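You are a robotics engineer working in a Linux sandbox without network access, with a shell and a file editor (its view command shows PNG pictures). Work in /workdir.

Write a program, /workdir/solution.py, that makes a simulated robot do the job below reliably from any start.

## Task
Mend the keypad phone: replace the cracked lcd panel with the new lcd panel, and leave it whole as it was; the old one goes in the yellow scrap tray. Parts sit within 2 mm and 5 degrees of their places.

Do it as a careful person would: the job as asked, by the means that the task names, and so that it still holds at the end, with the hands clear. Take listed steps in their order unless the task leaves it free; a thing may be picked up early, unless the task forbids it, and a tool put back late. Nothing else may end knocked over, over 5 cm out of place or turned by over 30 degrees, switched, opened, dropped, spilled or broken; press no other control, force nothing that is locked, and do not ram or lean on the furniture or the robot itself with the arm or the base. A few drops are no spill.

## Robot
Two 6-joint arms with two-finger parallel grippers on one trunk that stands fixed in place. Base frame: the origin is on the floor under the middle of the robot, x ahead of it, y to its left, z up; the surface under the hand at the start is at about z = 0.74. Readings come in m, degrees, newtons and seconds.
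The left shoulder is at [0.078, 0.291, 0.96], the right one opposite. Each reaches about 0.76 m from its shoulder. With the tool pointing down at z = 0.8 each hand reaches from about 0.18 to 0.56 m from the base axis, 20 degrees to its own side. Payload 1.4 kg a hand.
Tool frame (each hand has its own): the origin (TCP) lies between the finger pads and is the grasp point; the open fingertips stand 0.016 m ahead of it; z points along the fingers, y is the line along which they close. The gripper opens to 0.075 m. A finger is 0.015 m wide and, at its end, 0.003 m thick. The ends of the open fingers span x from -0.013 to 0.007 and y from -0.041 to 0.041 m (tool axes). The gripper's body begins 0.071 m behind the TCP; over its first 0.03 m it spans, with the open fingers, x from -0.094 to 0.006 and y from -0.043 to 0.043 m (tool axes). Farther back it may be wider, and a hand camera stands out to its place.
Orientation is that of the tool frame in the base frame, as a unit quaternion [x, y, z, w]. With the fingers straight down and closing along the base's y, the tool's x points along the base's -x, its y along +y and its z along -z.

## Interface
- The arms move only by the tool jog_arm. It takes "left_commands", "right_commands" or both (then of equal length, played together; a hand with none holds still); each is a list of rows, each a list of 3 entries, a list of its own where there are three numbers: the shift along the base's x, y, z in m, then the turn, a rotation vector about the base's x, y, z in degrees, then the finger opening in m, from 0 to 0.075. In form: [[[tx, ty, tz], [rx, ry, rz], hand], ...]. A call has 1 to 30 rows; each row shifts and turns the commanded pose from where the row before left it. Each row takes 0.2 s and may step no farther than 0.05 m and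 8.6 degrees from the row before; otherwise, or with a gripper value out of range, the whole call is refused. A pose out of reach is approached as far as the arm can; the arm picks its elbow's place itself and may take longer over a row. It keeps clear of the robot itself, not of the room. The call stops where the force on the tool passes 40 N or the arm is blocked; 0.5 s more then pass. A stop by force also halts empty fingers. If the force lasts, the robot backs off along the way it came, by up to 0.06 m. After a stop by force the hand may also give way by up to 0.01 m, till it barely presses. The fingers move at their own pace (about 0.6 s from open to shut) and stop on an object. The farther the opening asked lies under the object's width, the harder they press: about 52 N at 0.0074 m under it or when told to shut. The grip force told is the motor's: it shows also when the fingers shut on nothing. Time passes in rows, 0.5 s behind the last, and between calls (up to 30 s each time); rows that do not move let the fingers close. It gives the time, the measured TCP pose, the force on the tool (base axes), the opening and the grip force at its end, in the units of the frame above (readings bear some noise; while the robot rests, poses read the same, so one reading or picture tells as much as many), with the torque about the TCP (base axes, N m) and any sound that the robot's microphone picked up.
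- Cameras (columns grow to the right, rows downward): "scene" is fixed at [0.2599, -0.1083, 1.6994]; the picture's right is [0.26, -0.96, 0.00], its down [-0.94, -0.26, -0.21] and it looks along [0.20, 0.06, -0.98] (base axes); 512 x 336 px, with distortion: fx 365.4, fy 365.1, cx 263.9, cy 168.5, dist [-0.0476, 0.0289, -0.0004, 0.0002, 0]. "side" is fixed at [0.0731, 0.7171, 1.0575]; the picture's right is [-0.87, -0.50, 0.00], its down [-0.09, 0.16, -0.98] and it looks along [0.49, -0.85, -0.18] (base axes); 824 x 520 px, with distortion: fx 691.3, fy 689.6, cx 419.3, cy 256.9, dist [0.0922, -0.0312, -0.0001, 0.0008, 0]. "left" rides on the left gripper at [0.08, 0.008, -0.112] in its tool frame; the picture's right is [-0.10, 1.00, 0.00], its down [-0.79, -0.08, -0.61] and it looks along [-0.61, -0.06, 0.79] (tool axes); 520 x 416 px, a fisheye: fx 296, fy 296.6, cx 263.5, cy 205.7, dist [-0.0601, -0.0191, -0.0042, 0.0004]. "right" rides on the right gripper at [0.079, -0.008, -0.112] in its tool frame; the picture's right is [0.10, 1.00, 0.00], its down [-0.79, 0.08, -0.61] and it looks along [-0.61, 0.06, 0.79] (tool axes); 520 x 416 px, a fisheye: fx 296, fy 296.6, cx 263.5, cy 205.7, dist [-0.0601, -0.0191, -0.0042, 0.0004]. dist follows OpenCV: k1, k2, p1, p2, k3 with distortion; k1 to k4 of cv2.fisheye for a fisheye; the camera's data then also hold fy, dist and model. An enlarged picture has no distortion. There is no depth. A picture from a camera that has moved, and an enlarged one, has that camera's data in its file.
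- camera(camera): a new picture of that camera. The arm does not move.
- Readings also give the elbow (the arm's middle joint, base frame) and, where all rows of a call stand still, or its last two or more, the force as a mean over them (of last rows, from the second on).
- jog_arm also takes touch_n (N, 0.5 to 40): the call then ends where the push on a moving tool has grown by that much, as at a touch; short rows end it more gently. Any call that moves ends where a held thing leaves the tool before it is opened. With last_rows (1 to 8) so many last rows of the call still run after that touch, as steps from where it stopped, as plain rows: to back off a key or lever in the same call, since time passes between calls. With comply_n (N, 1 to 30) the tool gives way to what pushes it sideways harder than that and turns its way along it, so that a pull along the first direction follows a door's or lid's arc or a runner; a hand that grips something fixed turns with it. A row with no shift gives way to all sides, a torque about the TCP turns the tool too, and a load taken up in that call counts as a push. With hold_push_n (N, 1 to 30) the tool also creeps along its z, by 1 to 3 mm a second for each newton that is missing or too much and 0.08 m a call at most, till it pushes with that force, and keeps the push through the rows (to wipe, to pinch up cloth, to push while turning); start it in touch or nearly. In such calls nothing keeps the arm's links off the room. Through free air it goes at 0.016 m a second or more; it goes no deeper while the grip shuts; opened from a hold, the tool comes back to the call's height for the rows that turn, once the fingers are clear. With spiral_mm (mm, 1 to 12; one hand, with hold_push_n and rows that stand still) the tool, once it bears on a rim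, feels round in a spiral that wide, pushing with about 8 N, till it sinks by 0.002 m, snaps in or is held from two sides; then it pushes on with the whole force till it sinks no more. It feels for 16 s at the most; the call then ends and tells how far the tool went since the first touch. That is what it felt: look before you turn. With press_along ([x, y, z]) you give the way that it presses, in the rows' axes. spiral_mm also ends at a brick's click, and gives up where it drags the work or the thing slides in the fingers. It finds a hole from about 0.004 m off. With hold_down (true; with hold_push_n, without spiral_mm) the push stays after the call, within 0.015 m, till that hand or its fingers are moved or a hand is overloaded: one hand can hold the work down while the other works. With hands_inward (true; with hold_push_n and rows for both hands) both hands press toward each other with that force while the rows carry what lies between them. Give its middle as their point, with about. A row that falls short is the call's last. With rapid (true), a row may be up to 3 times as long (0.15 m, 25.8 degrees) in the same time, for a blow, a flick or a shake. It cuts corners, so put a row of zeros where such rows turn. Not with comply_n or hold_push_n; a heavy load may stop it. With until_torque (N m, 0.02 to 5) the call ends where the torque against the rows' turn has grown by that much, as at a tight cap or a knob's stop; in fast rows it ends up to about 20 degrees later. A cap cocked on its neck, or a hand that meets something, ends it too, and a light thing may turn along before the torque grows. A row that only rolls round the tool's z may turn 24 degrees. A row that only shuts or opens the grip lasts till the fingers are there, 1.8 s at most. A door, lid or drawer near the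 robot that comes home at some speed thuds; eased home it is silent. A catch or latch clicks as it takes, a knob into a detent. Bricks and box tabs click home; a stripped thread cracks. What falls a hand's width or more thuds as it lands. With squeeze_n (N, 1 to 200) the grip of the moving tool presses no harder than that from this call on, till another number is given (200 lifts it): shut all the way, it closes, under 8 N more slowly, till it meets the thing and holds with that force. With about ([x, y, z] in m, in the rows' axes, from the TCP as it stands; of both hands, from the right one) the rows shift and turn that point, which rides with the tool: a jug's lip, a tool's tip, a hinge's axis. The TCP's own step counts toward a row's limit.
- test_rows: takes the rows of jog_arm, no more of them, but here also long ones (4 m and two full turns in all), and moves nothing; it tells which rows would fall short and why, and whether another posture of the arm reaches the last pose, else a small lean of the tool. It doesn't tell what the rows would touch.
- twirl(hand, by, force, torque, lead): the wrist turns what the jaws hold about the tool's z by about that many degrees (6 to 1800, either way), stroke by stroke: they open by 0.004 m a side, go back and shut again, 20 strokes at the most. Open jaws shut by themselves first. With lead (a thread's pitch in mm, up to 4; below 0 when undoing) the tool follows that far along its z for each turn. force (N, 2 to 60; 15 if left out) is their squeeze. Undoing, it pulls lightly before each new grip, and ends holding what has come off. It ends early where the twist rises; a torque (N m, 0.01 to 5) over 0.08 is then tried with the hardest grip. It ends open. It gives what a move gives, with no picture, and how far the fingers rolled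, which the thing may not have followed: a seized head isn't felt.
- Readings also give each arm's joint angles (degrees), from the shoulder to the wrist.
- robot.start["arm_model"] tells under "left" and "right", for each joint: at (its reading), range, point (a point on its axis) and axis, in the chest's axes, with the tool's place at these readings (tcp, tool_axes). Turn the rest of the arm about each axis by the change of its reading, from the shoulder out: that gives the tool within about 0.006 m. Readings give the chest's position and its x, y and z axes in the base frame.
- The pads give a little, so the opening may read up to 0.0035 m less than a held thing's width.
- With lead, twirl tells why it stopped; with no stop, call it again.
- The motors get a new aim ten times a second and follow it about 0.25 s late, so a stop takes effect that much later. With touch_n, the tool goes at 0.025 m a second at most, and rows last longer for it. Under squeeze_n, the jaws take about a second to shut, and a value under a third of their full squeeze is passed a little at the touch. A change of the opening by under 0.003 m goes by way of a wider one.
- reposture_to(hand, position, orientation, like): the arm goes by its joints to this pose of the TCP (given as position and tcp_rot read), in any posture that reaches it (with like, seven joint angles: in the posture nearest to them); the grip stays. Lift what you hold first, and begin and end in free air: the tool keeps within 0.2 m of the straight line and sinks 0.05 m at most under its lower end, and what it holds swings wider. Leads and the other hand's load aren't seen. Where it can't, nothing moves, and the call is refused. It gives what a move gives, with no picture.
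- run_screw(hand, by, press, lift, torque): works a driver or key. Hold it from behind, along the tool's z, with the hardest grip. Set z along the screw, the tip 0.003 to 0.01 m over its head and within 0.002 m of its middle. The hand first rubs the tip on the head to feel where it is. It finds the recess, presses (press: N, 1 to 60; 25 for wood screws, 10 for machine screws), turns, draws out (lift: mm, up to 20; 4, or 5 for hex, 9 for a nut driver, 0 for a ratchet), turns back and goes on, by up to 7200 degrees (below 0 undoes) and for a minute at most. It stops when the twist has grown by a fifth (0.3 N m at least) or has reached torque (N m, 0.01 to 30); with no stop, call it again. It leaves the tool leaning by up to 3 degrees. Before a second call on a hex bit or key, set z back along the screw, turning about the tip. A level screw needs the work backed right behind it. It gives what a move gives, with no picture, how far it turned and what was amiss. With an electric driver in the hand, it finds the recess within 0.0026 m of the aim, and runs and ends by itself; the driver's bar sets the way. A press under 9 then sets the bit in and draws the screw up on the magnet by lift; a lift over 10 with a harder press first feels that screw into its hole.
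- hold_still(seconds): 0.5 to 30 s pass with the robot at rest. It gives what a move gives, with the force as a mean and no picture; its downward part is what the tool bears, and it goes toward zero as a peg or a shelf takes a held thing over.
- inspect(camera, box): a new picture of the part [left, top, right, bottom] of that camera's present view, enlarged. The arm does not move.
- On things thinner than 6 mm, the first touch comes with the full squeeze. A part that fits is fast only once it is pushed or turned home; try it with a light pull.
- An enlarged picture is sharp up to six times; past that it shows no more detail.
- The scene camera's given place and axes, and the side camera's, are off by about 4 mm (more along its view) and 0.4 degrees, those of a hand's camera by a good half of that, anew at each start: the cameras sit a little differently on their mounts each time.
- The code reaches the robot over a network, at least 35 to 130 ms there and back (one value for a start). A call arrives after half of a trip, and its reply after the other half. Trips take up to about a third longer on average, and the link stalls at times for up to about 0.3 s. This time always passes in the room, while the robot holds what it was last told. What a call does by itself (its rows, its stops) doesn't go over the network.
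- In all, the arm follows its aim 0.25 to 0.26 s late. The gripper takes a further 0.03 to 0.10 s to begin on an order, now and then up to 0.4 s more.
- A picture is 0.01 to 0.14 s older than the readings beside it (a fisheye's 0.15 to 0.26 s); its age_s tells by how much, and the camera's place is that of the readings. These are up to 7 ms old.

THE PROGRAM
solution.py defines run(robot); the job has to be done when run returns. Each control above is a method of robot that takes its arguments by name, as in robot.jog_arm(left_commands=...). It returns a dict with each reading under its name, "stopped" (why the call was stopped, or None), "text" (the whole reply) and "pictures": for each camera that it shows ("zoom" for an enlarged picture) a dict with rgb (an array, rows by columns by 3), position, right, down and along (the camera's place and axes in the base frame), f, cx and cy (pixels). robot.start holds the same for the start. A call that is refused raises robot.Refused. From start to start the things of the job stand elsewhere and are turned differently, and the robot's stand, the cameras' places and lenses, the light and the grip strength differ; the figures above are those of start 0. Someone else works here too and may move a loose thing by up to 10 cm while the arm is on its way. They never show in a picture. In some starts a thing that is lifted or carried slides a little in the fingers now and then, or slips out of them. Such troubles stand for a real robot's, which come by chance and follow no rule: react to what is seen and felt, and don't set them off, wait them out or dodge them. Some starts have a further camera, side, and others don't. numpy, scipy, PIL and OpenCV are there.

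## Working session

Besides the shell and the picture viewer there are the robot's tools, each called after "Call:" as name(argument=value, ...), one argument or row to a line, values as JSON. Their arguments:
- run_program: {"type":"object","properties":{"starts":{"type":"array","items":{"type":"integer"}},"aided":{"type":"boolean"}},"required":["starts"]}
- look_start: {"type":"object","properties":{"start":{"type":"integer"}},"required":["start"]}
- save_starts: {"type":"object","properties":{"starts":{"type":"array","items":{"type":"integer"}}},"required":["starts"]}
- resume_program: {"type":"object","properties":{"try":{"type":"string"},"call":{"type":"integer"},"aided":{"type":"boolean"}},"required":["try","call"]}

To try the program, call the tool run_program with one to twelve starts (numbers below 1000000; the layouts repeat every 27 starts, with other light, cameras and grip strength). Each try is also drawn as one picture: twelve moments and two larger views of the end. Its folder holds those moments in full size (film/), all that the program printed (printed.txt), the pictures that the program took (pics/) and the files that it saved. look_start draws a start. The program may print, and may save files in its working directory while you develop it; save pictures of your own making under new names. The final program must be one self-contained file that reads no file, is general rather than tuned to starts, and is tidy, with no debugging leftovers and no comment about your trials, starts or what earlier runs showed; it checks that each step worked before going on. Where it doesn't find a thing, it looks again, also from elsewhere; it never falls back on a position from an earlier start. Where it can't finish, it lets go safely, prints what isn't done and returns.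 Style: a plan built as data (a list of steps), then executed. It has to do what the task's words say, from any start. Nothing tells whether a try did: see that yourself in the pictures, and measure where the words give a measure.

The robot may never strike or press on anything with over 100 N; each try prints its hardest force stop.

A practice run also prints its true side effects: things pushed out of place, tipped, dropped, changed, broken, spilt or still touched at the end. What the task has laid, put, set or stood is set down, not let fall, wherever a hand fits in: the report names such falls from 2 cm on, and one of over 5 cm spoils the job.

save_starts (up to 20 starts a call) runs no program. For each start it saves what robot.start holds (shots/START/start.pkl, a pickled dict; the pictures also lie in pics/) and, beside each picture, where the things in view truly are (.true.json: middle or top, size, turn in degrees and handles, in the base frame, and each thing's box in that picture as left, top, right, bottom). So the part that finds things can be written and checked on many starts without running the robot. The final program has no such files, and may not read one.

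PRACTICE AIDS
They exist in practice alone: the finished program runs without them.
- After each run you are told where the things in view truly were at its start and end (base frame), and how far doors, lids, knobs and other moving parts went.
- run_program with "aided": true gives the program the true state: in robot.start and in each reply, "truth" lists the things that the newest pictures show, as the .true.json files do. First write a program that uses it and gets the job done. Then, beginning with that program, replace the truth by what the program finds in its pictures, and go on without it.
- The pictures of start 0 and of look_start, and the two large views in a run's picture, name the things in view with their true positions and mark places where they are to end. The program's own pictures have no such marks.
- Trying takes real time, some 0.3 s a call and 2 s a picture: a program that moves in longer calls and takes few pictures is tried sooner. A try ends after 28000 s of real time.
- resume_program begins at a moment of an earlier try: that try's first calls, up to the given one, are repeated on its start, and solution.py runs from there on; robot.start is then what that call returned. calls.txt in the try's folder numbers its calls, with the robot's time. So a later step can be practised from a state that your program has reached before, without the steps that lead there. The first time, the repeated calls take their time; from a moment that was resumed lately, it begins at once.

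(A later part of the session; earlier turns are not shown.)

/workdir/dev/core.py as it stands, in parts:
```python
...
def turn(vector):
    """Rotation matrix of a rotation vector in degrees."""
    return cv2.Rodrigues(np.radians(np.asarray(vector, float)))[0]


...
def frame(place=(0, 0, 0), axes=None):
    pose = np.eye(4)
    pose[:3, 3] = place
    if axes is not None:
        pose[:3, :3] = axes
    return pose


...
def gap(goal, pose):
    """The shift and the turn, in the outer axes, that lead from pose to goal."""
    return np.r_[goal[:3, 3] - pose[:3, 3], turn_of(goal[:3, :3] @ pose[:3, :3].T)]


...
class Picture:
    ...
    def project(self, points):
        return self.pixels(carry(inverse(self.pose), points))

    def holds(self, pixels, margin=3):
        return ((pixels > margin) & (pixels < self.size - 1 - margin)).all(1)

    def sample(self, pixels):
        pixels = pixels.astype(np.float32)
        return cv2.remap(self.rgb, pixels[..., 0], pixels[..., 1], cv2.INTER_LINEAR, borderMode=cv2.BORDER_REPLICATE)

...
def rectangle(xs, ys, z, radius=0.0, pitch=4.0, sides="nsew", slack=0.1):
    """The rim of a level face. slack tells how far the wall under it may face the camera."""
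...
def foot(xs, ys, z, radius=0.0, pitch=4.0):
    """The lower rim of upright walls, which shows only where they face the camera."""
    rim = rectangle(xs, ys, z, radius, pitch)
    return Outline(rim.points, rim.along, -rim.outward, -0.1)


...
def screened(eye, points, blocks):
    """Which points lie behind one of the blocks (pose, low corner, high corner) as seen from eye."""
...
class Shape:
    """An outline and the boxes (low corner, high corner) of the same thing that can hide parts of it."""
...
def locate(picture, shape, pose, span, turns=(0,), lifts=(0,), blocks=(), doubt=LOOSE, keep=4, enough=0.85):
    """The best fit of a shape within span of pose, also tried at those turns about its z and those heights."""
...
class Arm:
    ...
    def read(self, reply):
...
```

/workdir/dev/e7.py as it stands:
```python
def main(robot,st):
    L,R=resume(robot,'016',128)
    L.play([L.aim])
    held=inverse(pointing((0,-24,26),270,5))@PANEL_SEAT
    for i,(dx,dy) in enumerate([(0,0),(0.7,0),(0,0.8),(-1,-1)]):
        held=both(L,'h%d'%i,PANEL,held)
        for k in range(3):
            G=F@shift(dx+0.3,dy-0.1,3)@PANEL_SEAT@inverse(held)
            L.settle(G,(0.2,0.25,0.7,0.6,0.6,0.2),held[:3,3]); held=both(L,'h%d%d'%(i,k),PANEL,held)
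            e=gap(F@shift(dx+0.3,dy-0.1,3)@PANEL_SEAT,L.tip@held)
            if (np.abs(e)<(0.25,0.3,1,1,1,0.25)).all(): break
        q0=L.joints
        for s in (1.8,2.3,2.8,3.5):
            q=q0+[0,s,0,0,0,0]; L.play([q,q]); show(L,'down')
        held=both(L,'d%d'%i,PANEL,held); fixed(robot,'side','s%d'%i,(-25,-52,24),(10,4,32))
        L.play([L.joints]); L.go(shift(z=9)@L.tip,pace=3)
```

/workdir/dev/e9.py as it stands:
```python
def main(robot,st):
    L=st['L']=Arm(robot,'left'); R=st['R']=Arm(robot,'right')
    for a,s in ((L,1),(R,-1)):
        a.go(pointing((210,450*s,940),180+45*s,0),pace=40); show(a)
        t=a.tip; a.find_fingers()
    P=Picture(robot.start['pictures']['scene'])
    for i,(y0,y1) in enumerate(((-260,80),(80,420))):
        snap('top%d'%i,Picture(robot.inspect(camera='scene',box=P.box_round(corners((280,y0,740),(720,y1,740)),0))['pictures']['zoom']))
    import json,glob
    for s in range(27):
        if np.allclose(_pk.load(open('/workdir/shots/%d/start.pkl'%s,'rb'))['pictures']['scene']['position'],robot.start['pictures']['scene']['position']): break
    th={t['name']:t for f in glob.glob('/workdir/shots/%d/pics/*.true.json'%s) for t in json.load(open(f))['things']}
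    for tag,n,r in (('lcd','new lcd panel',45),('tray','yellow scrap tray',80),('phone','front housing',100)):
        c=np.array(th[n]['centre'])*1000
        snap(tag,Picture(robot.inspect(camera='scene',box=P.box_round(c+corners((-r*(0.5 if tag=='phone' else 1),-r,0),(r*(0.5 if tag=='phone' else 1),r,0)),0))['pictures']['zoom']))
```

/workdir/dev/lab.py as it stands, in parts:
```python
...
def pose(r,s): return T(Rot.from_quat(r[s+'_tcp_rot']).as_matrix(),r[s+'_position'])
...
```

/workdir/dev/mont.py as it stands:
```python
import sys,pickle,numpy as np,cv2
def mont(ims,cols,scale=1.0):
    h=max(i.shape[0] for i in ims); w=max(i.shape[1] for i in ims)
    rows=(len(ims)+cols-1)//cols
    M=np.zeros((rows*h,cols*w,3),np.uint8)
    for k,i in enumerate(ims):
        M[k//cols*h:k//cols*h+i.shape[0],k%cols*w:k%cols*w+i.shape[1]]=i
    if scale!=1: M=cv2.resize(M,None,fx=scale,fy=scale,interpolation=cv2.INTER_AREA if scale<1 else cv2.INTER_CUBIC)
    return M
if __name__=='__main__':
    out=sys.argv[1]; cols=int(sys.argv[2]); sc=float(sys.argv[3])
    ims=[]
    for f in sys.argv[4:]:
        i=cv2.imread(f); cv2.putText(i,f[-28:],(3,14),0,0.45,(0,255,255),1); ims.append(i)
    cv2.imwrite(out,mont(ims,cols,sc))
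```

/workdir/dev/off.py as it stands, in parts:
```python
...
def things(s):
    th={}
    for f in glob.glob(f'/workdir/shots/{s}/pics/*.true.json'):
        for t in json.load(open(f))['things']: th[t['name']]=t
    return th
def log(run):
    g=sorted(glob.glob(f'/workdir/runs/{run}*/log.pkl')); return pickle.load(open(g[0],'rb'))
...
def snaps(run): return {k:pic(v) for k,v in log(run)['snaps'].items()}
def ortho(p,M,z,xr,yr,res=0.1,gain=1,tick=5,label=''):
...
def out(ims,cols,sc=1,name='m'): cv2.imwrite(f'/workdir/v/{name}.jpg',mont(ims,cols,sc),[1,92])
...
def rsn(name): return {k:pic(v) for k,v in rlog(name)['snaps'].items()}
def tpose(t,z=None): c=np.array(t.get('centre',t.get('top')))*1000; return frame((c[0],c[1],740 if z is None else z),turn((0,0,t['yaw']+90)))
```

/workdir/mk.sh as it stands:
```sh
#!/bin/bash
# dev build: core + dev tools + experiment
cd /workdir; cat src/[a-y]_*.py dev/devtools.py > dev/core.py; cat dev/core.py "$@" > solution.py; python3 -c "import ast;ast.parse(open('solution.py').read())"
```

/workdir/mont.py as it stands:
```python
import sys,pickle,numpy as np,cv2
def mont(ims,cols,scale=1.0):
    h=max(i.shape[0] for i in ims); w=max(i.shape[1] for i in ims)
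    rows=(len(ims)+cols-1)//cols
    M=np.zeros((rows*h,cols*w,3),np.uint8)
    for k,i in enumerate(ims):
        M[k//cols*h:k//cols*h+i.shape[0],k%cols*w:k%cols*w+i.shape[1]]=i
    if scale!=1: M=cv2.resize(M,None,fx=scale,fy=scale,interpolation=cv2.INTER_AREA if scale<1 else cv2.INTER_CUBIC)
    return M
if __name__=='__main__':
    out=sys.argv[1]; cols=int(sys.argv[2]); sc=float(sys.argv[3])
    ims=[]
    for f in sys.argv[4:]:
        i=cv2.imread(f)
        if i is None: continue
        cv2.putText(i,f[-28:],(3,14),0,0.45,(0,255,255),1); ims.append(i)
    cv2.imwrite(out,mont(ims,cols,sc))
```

View /workdir/v/m.jpg

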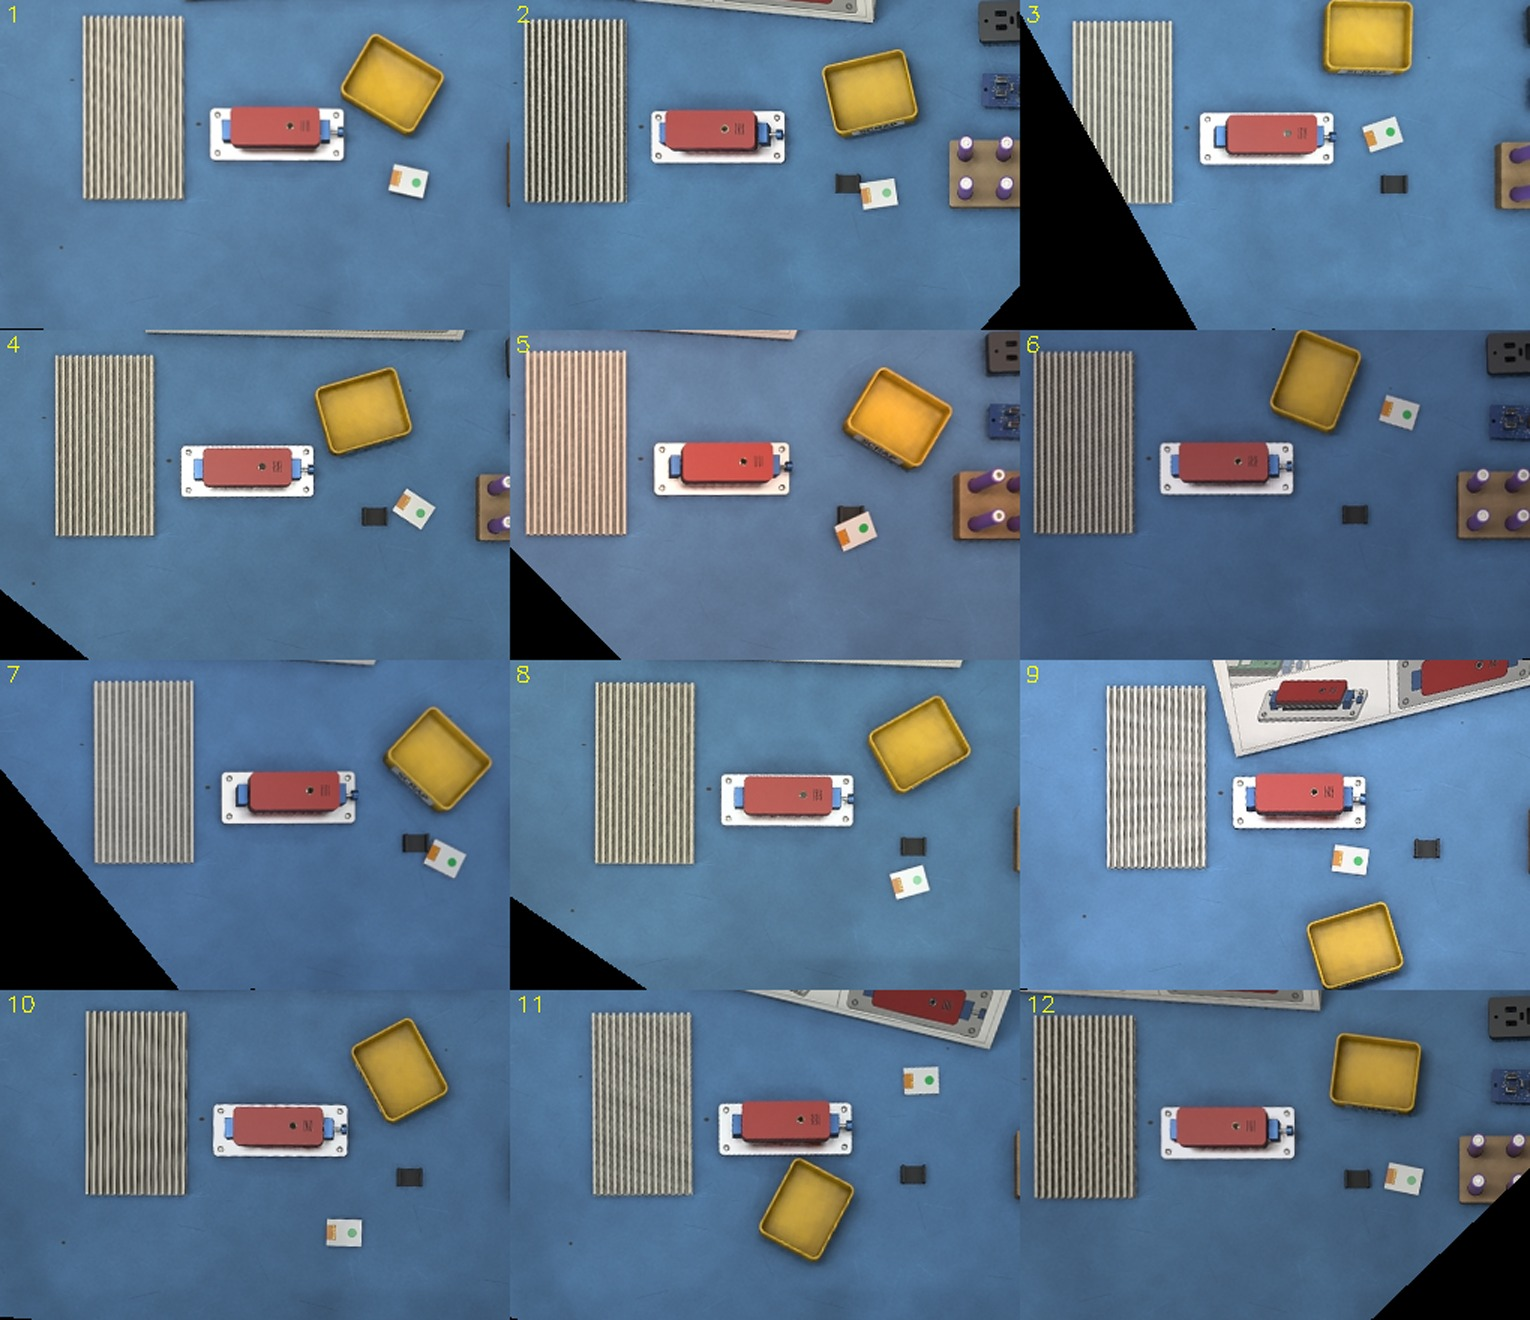

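```bash
cd /workdir && grep -n "pointing" dev/e[1-4].py dev/e6.py dev/e7.py | cut -c1-220 | head -20; cat > dev/t10.py <<'E'
from off import *
S={};Ms={}
def model(s): return (rectangle((-s['a'],s['a']),(-s['b'],s['b']),24,s['r'],slack=0.3)+foot((-s['c'],s['c']),(-s['d'],s['d']),0,s['r']))
ims=[]
for s in (1,2,4,5,6,9):
    p=rsn(f'023_start{s}')['tray']; M=tpose(things(s)['scrap tray'])
    f=locate(p,Shape(rectangle((-45,45),(-55,55),24,9,slack=0.3)),M,15,doubt=(30,30,.1,.1,.1,5)); print(s,f.share,gap(f.pose,M))
    ims.append(ortho(p,f.pose,24,(-55,55),(-65,65),0.26,tick=10))
out(ims,3)
E
cd dev && python3 t10.py
```

```text
dev/e1.py:8:    L.go(pointing((250,200,850),180,0)); L.find_fingers()
dev/e1.py:14:    L.go(pointing((530,160,880),270,12),pointing((530,92,850),270,12)); sync('a',True)
dev/e1.py:17:        G=pointing(np.array([530,92,810])+g.normal(0,4,3),270,12)
dev/e2.py:3:    L.go(pointing((250,200,850),180,0)); L.find_fingers()
dev/e2.py:5:    L.go(pointing((530,160,880),270,12),pointing((530,92,850),270,12)); sync(L,'a',True,True)
dev/e2.py:6:    G=F@pointing((0,0,30),270,12)
dev/e3.py:5:    L.go(pointing((525,100,830),270,12),pointing((478,283,800),270,12)); show(L,'over mat')
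dev/e3.py:9:    G=pointing((478,283,749),270,12)
dev/e3.py:18:        L.go(pointing(np.array(p)+(0,0,20),az,lean),pointing(p,az,lean)); sync(L,'v%d'%i,True)
dev/e3.py:20:    L.go(pointing((450,150,880),180,0))
dev/e4.py:5:    G=F@pointing((0,-2,27.8),270,1)
dev/e6.py:3:    L.go(pointing((530,100,850),270,10),pointing((420,150,880),220,10))
dev/e6.py:6:    G=F@pointing((0,-24,27),270,5); L.opening=43
dev/e6.py:7:    L.go(pointing((530,80,830),270,5),shift(z=15)@G); sync(L,'a',15)
dev/e6.py:19:    L.go(pointing((470,90,790),250,5),pointing((396,26,790),230,5),pointing((396,26,750),230,5)); show(L,'tray'); snap('t',L.look(),tip=L.tip)
dev/e6.py:20:    L.grip(45,4); L.go(pointing((396,26,810),230,5)); zoom(L,'tray',(-200,-120,0),(-70,-10,24))
dev/e6.py:22:    L.go(pointing((530,80,800),270,10)); sync(L,'e',15); zoom(L,'ea',(-25,-58,24),(25,-10,30)); zoom(L,'eb',(-25,-25,24),(25,25,30))
dev/e6.py:23:    L.go(pointing((530,100,850),270,10),pointing((420,150,880),220,10))
dev/e7.py:4:    held=inverse(pointing((0,-24,26),270,5))@PANEL_SEAT
1 0.9571428571428572 [ 6.08  5.64  0.01  0.06 -0.02  0.28]
2 1.0 [ 4.01 -4.63  0.01 -0.00  0.01 -0.07]
4 0.4787234042553192 [-1.34 -1.84 -0.04  0.06  0.10 -0.21]
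5 0.6911764705882353 [ 2.22 -7.89 -0.01  0.03 -0.03  0.25]
6 0.8933333333333333 [ 1.66 -0.31 -0.04 -0.07  0.05 -0.26]
9 0.9042553191489362 [-4.89  3.81 -0.01 -0.05  0.09  0.57]
```

View /workdir/v/m.jpg

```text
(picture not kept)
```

```bash
cd /workdir && ls runs | tr '\n' ' '; cat > dev/t10.py <<'E'
from off import *
for r in ('013','014','015','016'):
    try: print(r,list(log(r)['snaps']))
    except Exception as e: print(r,e)
E
cd dev && python3 t10.py
```

```text
003_start0 004_start0 005_start0 006_start0 007_start0 008_start0 009_start0 010_start0 011_start0 012_start0 013_start0 014_start0 015_start0 016_start0 017_start0 018_start0 019_start0 020_start0 021_start0 022_start0 023_start1 023_start10 023_start11 023_start12 023_start2 023_start3 023_start4 023_start5 023_start6 023_start7 023_start8 023_start9 013 ['a', 'sa', 'sc', 'b', 'c', 'c2', 's0', 'd', 's1', 'e', 's2']
014 ['a', 'b', 'c', 'c2', 's0', 'd', 's1', 'e']
015 ['s0', 's1', 'bm', 's2', 'v0', 'v0a', 'v0b', 'v0c', 'v1', 'v1a', 'v1b', 'v1c', 'v2', 'v2a', 'v2b', 'v2c', 'v3', 'v3a', 'v3b', 'v3c', 'v4', 'v4a', 'v4b', 'v4c']
016 ['sw', 'sa', 'sb', 'sc', 'a', 'b', 'c', 's0', 'd', 's1', 's2', 'held', 't', 'tray', 'e', 'ea', 'eb', 'ta', 'tb', 'tc']
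```

```bash
cd /workdir && cat > dev/t10.py <<'E'
from off import *
A=snaps('015'); B=snaps('016'); C=snaps('013')
ims=[p.rgb[...,::-1].astype(np.uint8) for p in (A['bm'],A['v0'],A['v4'],A['s2'],B['t'],B['tray'],B['held'],B['b'],C['e'])]
out([cv2.resize(i,(520,int(i.shape[0]*520/i.shape[1]))) for i in ims],3)
E
cd dev && python3 t10.py; tail -30 ../runs/016_start0/printed.txt | cut -c1-300; ls ../runs/016_start0
```

```text
a.png
b.png
c.png
calls.txt
d.png
e.png
ea.png
eb.png
film
film.png
held.png
log.pkl
pics
printed.txt
s0.png
s1.png
s2.png
sa.png
sb.png
sc.png
solution.py
sw.png
t.png
ta.png
tb.png
tc.png
trace.txt
tray.png
```

View /workdir/v/m.jpg

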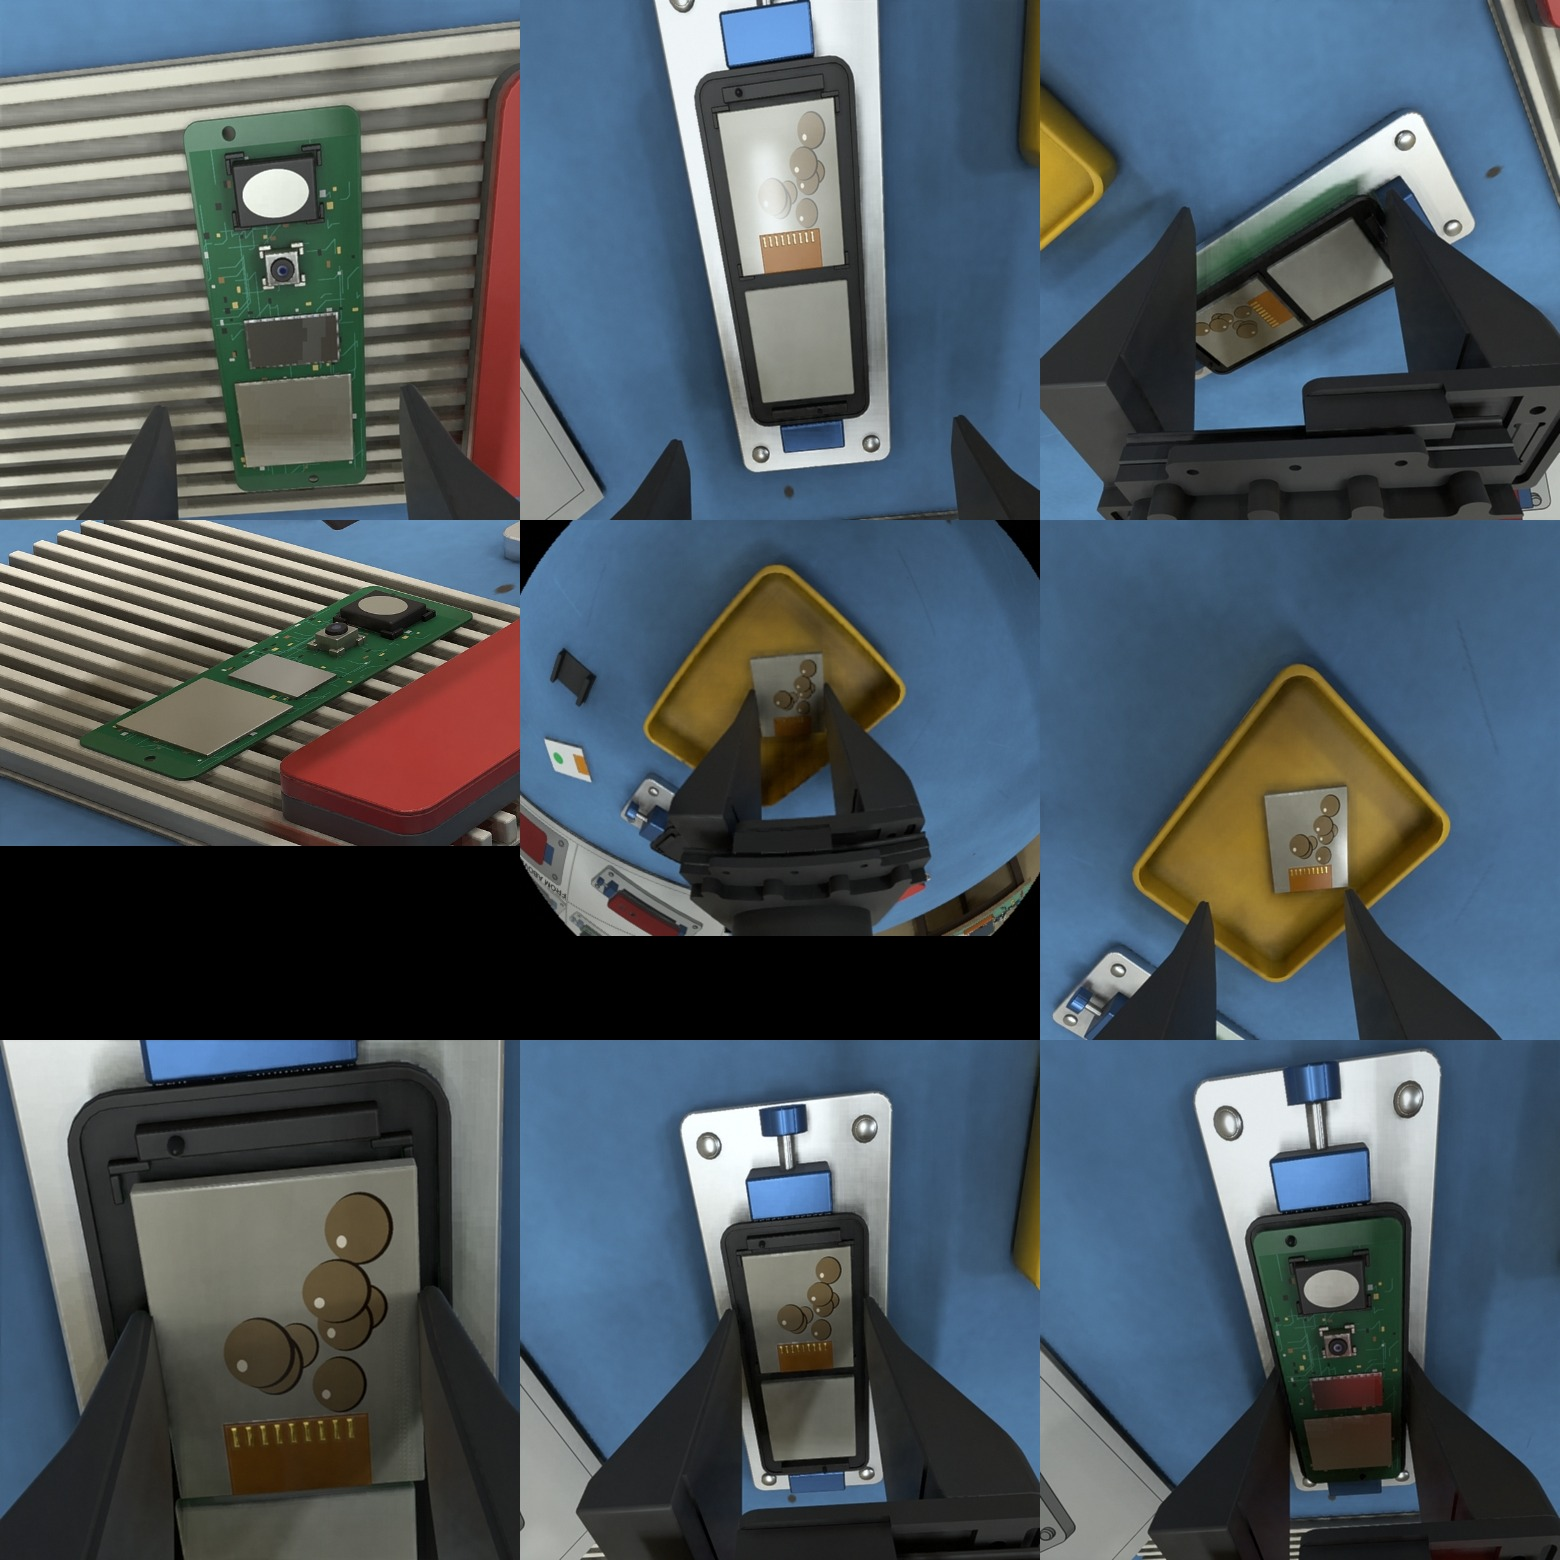

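```bash
cd /workdir && cat > src/e_bench.py <<'E'


# ---------------------------------------------------------------- the bench from above, by colour

BENCH_Z = 740.0
CELL = 2.0
GRID = np.stack(np.meshgrid(np.arange(250, 750, CELL), np.arange(-320, 420, CELL), [BENCH_Z], indexing="ij"), -1)[:, :, 0]
BENCH_RGB = np.array([0.28, 0.43, 0.60], np.float32)
# Hue (degrees), saturation and value ranges in a picture balanced on the bench's blue.
COLOURS = {"bench": ((190, 230), (0.3, 1), (0.25, 0.9)), "red": ((-25, 14), (0.35, 1), (0.2, 9)),
           "orange": ((14, 42), (0.42, 1), (0.2, 9)), "yellow": ((32, 62), (0.45, 1), (0.2, 9)),
           "green": ((100, 175), (0.25, 1), (0.1, 9)), "pale": ((-180, 180), (0, 0.3), (0.3, 9)),
           "dark": ((-180, 180), (0, 0.75), (0, 0.42))}


def colours_at(picture, points):
    """For each colour, whether the picture has it at these points (rows by columns by 3)."""
    blue = picture.rgb[picture.rgb[..., 2] > 1.15 * picture.rgb[..., 0] + 15]
    gain = BENCH_RGB / np.median(blue, axis=0) if len(blue) > 500 else np.float32(1 / 255)
    pixels = picture.project(points.reshape(-1, 3)).reshape(*points.shape[:2], 2)
    hue, saturation, value = np.moveaxis(cv2.cvtColor(picture.sample(pixels) * gain, cv2.COLOR_RGB2HSV), 2, 0)
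    return {name: ((hue - h[0]) % 360 <= h[1] - h[0]) & (s[0] <= saturation) & (saturation <= s[1]) & (v[0] <= value) & (value <= v[1])
            for name, (h, s, v) in COLOURS.items()}


class TopView:
    """What pictures show on a level plane over the bench, cell by cell."""

    def __init__(self, pictures, height=0.0, blocks=()):
        self.known = np.zeros(GRID.shape[:2], bool)
        self.colours = {name: self.known for name in COLOURS}
        points = (GRID + (0, 0, height)).reshape(-1, 3)
        for picture in pictures:
            eye = picture.pose[:3, 3]
            steep = np.hypot(*(points - eye)[:, :2].T) < 1.8 * (eye[2] - points[:, 2])
            shown = steep & picture.holds(picture.project(points), 0)
            shown[shown] = ~screened(eye, points[shown], blocks)
            fresh = shown.reshape(self.known.shape) & ~self.known
            self.colours = {name: self.colours[name] | (has & fresh)
                            for name, has in colours_at(picture, points.reshape(GRID.shape)).items()}
            self.known = self.known | fresh

    def spots(self, pattern, keep=3):
        """The level poses at which a pattern of (colours, half size, centre) patches fits best, with their scores."""
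        reach = int(max(np.hypot(*np.add(half, np.abs(centre))) for _, half, centre in pattern) / CELL) + 1
        cells = np.stack(np.meshgrid(*2 * [np.arange(-reach, reach + 1) * CELL], indexing="ij"), -1)
        layers = [(np.any([self.colours[name] for name in names.split()], axis=0) + 0.4 * ~self.known).astype(np.float32)
                  for names, _, _ in pattern]
        angles, scores = np.arange(0, 360, 7.5), []
        for angle in angles:
            own, covered, score = cells @ turn((0, 0, angle))[:2, :2], False, 1.0
            for layer, (_, half, centre) in zip(layers, pattern):
                inside = (np.abs(own - centre) <= half).all(2)
                kernel, covered = (inside & ~covered).astype(np.float32), covered | inside
                score = score * (0.1 + 0.9 * cv2.filter2D(layer, -1, kernel / kernel.sum(), borderType=cv2.BORDER_CONSTANT))
            scores.append(score ** (1 / len(pattern)))
        best, turns = np.max(scores, axis=0), angles[np.argmax(scores, axis=0)]
        peaks = np.flatnonzero(best >= cv2.dilate(best, np.ones((21, 21))))
        return [(best.flat[peak], frame(GRID.reshape(-1, 3)[peak], turn((0, 0, turns.flat[peak]))))
                for peak in peaks[np.argsort(-best.flat[peaks])[:keep]]]

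    def room(self):
        """How far each cell is from anything but bare bench."""
        bare = cv2.medianBlur(self.colours["bench"].astype(np.uint8), 7)
        return CELL * cv2.distanceTransform(np.pad(bare, 1), cv2.DIST_L2, 5)[1:-1, 1:-1]
E
./mk.sh dev/ehead.py dev/e9.py; cat > dev/t10.py <<'E'
from off import *
PAL=dict(bench=(160,100,50),red=(0,0,255),orange=(0,128,255),yellow=(0,255,255),green=(0,200,0),pale=(255,255,255),dark=(40,40,40))
def paint(tv):
    im=np.full((*tv.known.shape,3),(255,0,255),np.uint8); im[~tv.known]=0
    for n in ('dark','pale','bench','yellow','orange','red','green'): im[tv.colours[n]]=PAL[n]
    return np.ascontiguousarray(im[::-1,::-1])
PH=[("dark",(3,3),(0,-19)),("red",(23,56),(0,0)),("pale dark bench",(34,88),(0,0))]
TR=[("yellow",(45,55),(0,0)),("bench dark",(53,63),(0,0))]
NL=[("green",(3.5,3.5),(0,-10.5)),("orange",(9,5),(0,17)),("pale",(17,22.5),(0,0))]
if __name__=='__main__':
  ims=[]
  for s in range(1,13):
    S=rsn(f'023_start{s}'); ps=[S['top0'],S['top1']]; th=things(s)
    t=time.time(); o=[]
    for pat,z,n in ((PH,39,'front housing'),(TR,20,'scrap tray'),(NL,3,'new lcd panel')):
        tv=TopView(ps,z); r=tv.spots(pat); g=gap(r[0][1],tpose(th[n]))
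        o.append('%.2f/%.2f (%.0f %.0f %.0f)'%(r[0][0],r[1][0],g[0],g[1],g[5]))
    print(s,o,round(time.time()-t,1)); ims.append(paint(tv))
  out(ims,3,1.4)
E
cd dev && python3 t10.py
```

```text
1 ['0.92/0.76 (2 6 15)', '0.91/0.41 (6 6 1)', '0.88/0.50 (8 5 -2)'] 2.1
2 ['0.92/0.88 (192 -100 -8)', '0.92/0.49 (6 -3 2)', '0.84/0.46 (4 -5 -0)'] 2.1
3 ['0.79/0.68 (-16 0 -158)', '0.90/0.53 (3 0 2)', '0.94/0.52 (2 -2 -3)'] 2.0
4 ['0.90/0.86 (-2 -2 7)', '0.95/0.49 (0 -2 -1)', '0.88/0.48 (0 -4 4)'] 1.9
5 ['0.96/0.82 (2 -4 0)', '0.87/0.50 (4 -8 -179)', '0.96/0.46 (0 -8 -1)'] 2.0
6 ['0.88/0.53 (0 0 7)', '0.92/0.39 (3 1 -1)', '0.95/0.46 (3 1 2)'] 2.0
7 ['0.96/0.80 (2 -6 7)', '0.86/0.53 (7 -8 178)', '0.96/0.46 (3 -7 -3)'] 2.0
8 ['0.91/0.79 (-2 6 7)', '0.94/0.51 (-2 9 0)', '0.49/0.47 (0 9 -1)'] 2.0
9 ['0.93/0.92 (-4 4 0)', '0.96/0.40 (-3 4 -1)', '0.93/0.51 (-3 4 0)'] 2.0
10 ['0.95/0.80 (0 2 0)', '0.93/0.40 (0 1 -178)', '0.83/0.46 (-3 2 -7)'] 1.9
11 ['0.99/0.91 (158 -160 -15)', '0.94/0.35 (0 8 -2)', '0.94/0.51 (3 11 6)'] 1.9
12 ['0.93/0.91 (186 -16 180)', '0.95/0.53 (-2 -3 180)', '0.85/0.52 (-4 -3 -3)'] 2.0
```

View /workdir/v/m.jpg

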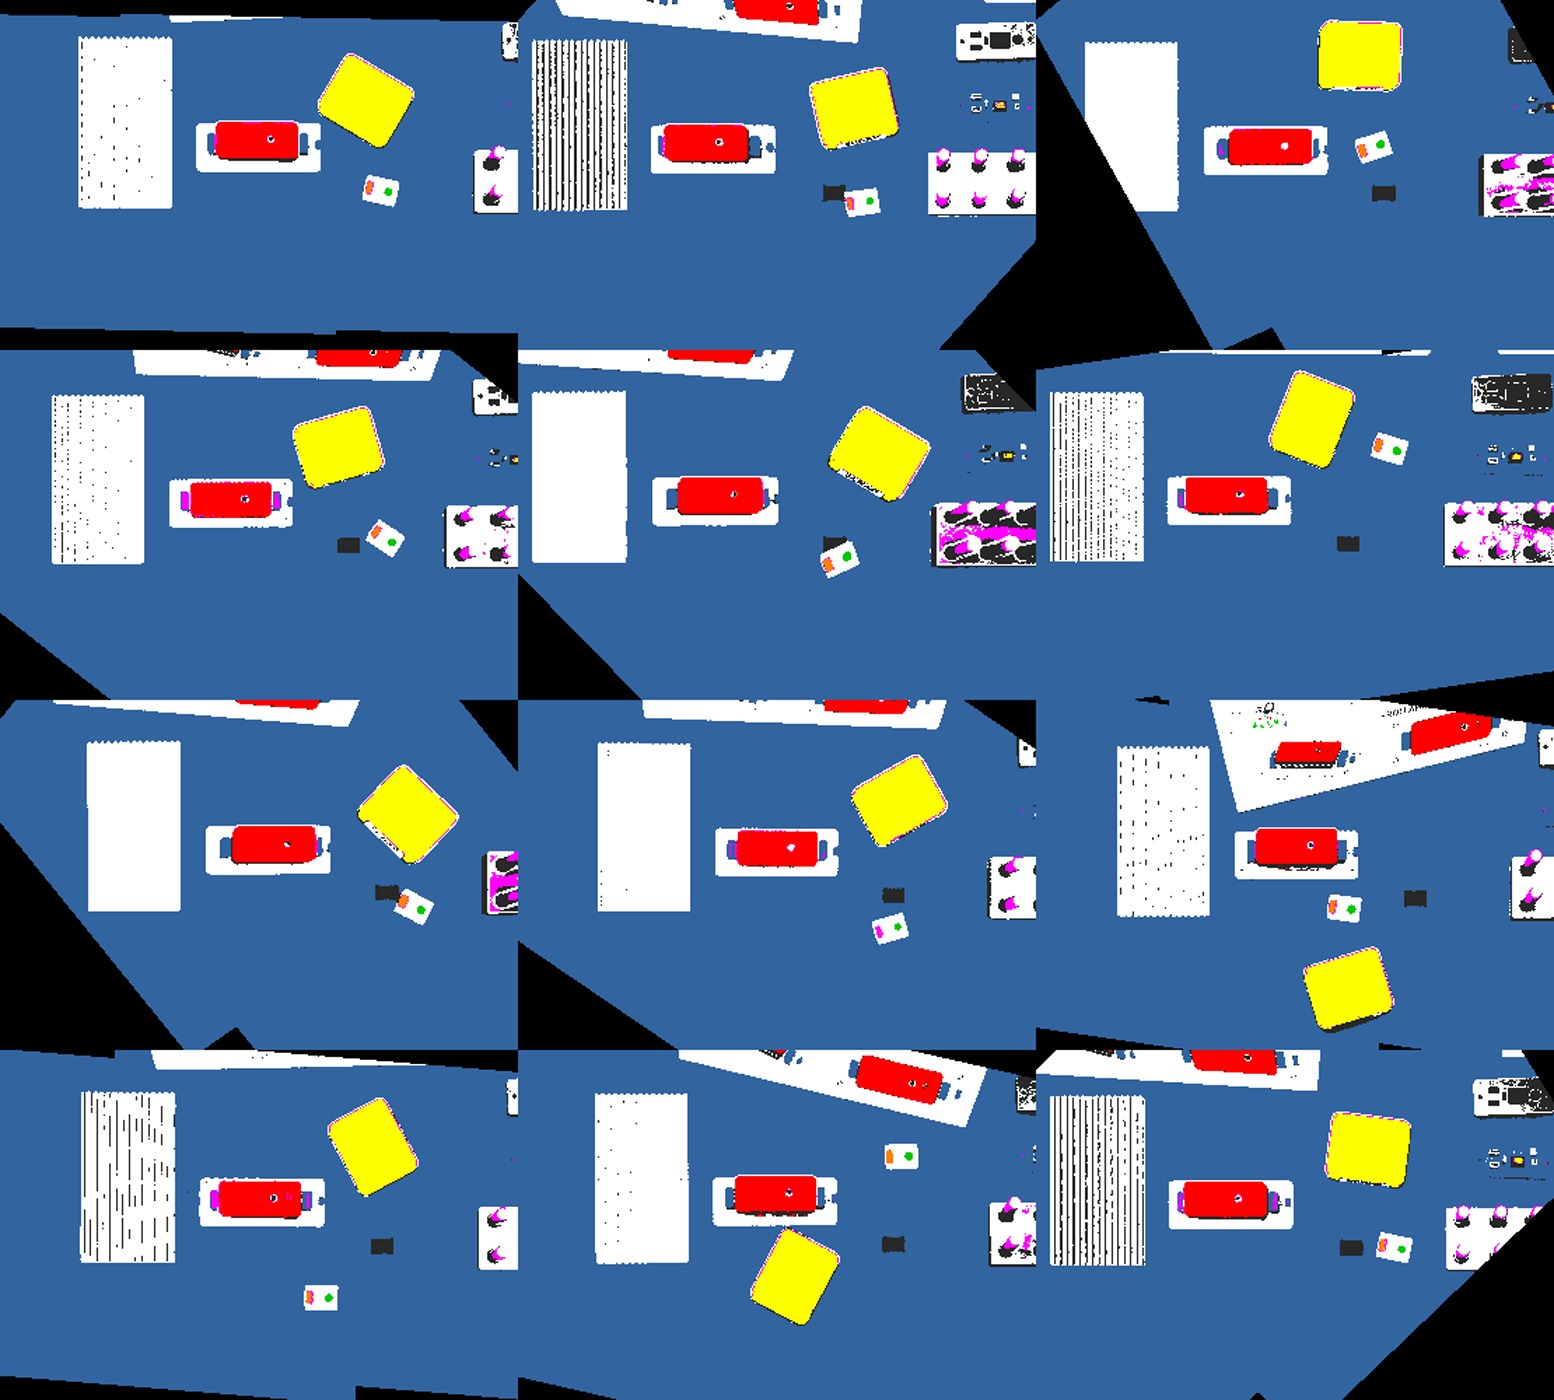

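```bash
cd /workdir && python3 - <<'E'
s=open('src/e_bench.py').read()
s=s.replace('"orange": ((14, 42), (0.42, 1), (0.2, 9))','"orange": ((10, 48), (0.28, 1), (0.15, 9))')
s=s.replace('''            own, covered, score = cells @ turn((0, 0, angle))[:2, :2], False, 1.0
''','''            own, covered, score, total = cells @ turn((0, 0, angle))[:2, :2], False, 0.0, 0.0
''')
s=s.replace('''                score = score * (0.1 + 0.9 * cv2.filter2D(layer, -1, kernel / kernel.sum(), borderType=cv2.BORDER_CONSTANT))
            scores.append(score ** (1 / len(pattern)))
''','''                weight = float(kernel.sum()) ** 0.3
                match = cv2.filter2D(layer, -1, kernel / kernel.sum(), borderType=cv2.BORDER_CONSTANT)
                score, total = score + weight * np.log(0.05 + 0.95 * match), total + weight
            scores.append(np.exp(score / total))
''')
open('src/e_bench.py','w').write(s)
s=open('dev/t10.py').read()
s=s.replace('''PH=[("dark",(3,3),(0,-19)),("red",(23,56),(0,0)),("pale dark bench",(34,88),(0,0))]''','''PH=[("dark pale",(3,3),(0,-19)),("red",(24,57),(0,0)),("pale dark bench",(34,88),(0,0)),("bench",(60,110),(0,0))]''')
s=s.replace('''("pale",(17,22.5),(0,0))]''','''("pale",(17.5,23),(0,0)),("bench dark yellow",(23,28),(0,0))]''')
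open('dev/t10.py','w').write(s)
E
./mk.sh dev/ehead.py dev/e9.py; cd dev && python3 t10.py
```

```text
1 ['0.93/0.51 (6 8 0)', '0.92/0.34 (6 6 1)', '0.91/0.50 (8 5 -2)'] 2.7
2 ['0.94/0.78 (2 -4 0)', '0.92/0.44 (4 -3 2)', '0.94/0.48 (4 -3 -0)'] 2.6
3 ['0.96/0.77 (2 0 0)', '0.90/0.49 (3 0 2)', '0.93/0.54 (2 -2 -3)'] 2.7
4 ['0.93/0.74 (-2 -2 0)', '0.95/0.44 (0 -2 -1)', '0.93/0.55 (0 -2 -4)'] 2.6
5 ['0.94/0.78 (0 -2 0)', '0.88/0.46 (4 -8 -179)', '0.90/0.50 (2 -10 -1)'] 2.8
6 ['0.94/0.76 (0 0 0)', '0.93/0.31 (1 1 -1)', '0.94/0.55 (3 1 2)'] 2.9
7 ['0.95/0.75 (2 -4 0)', '0.87/0.49 (7 -8 178)', '0.93/0.49 (3 -7 -3)'] 2.6
8 ['0.96/0.75 (0 8 0)', '0.94/0.47 (-2 9 0)', '0.93/0.48 (0 9 -1)'] 2.8
9 ['0.93/0.93 (-6 6 0)', '0.96/0.32 (-3 4 -1)', '0.94/0.49 (-3 4 0)'] 2.7
10 ['0.95/0.76 (0 2 0)', '0.93/0.32 (0 1 -178)', '0.93/0.45 (-1 2 1)'] 2.9
11 ['0.94/0.77 (0 10 0)', '0.94/0.29 (0 8 -2)', '0.92/0.53 (1 9 -2)'] 2.8
12 ['0.94/0.77 (-4 -4 0)', '0.95/0.49 (-2 -3 180)', '0.93/0.57 (-4 -3 -3)'] 2.8
```

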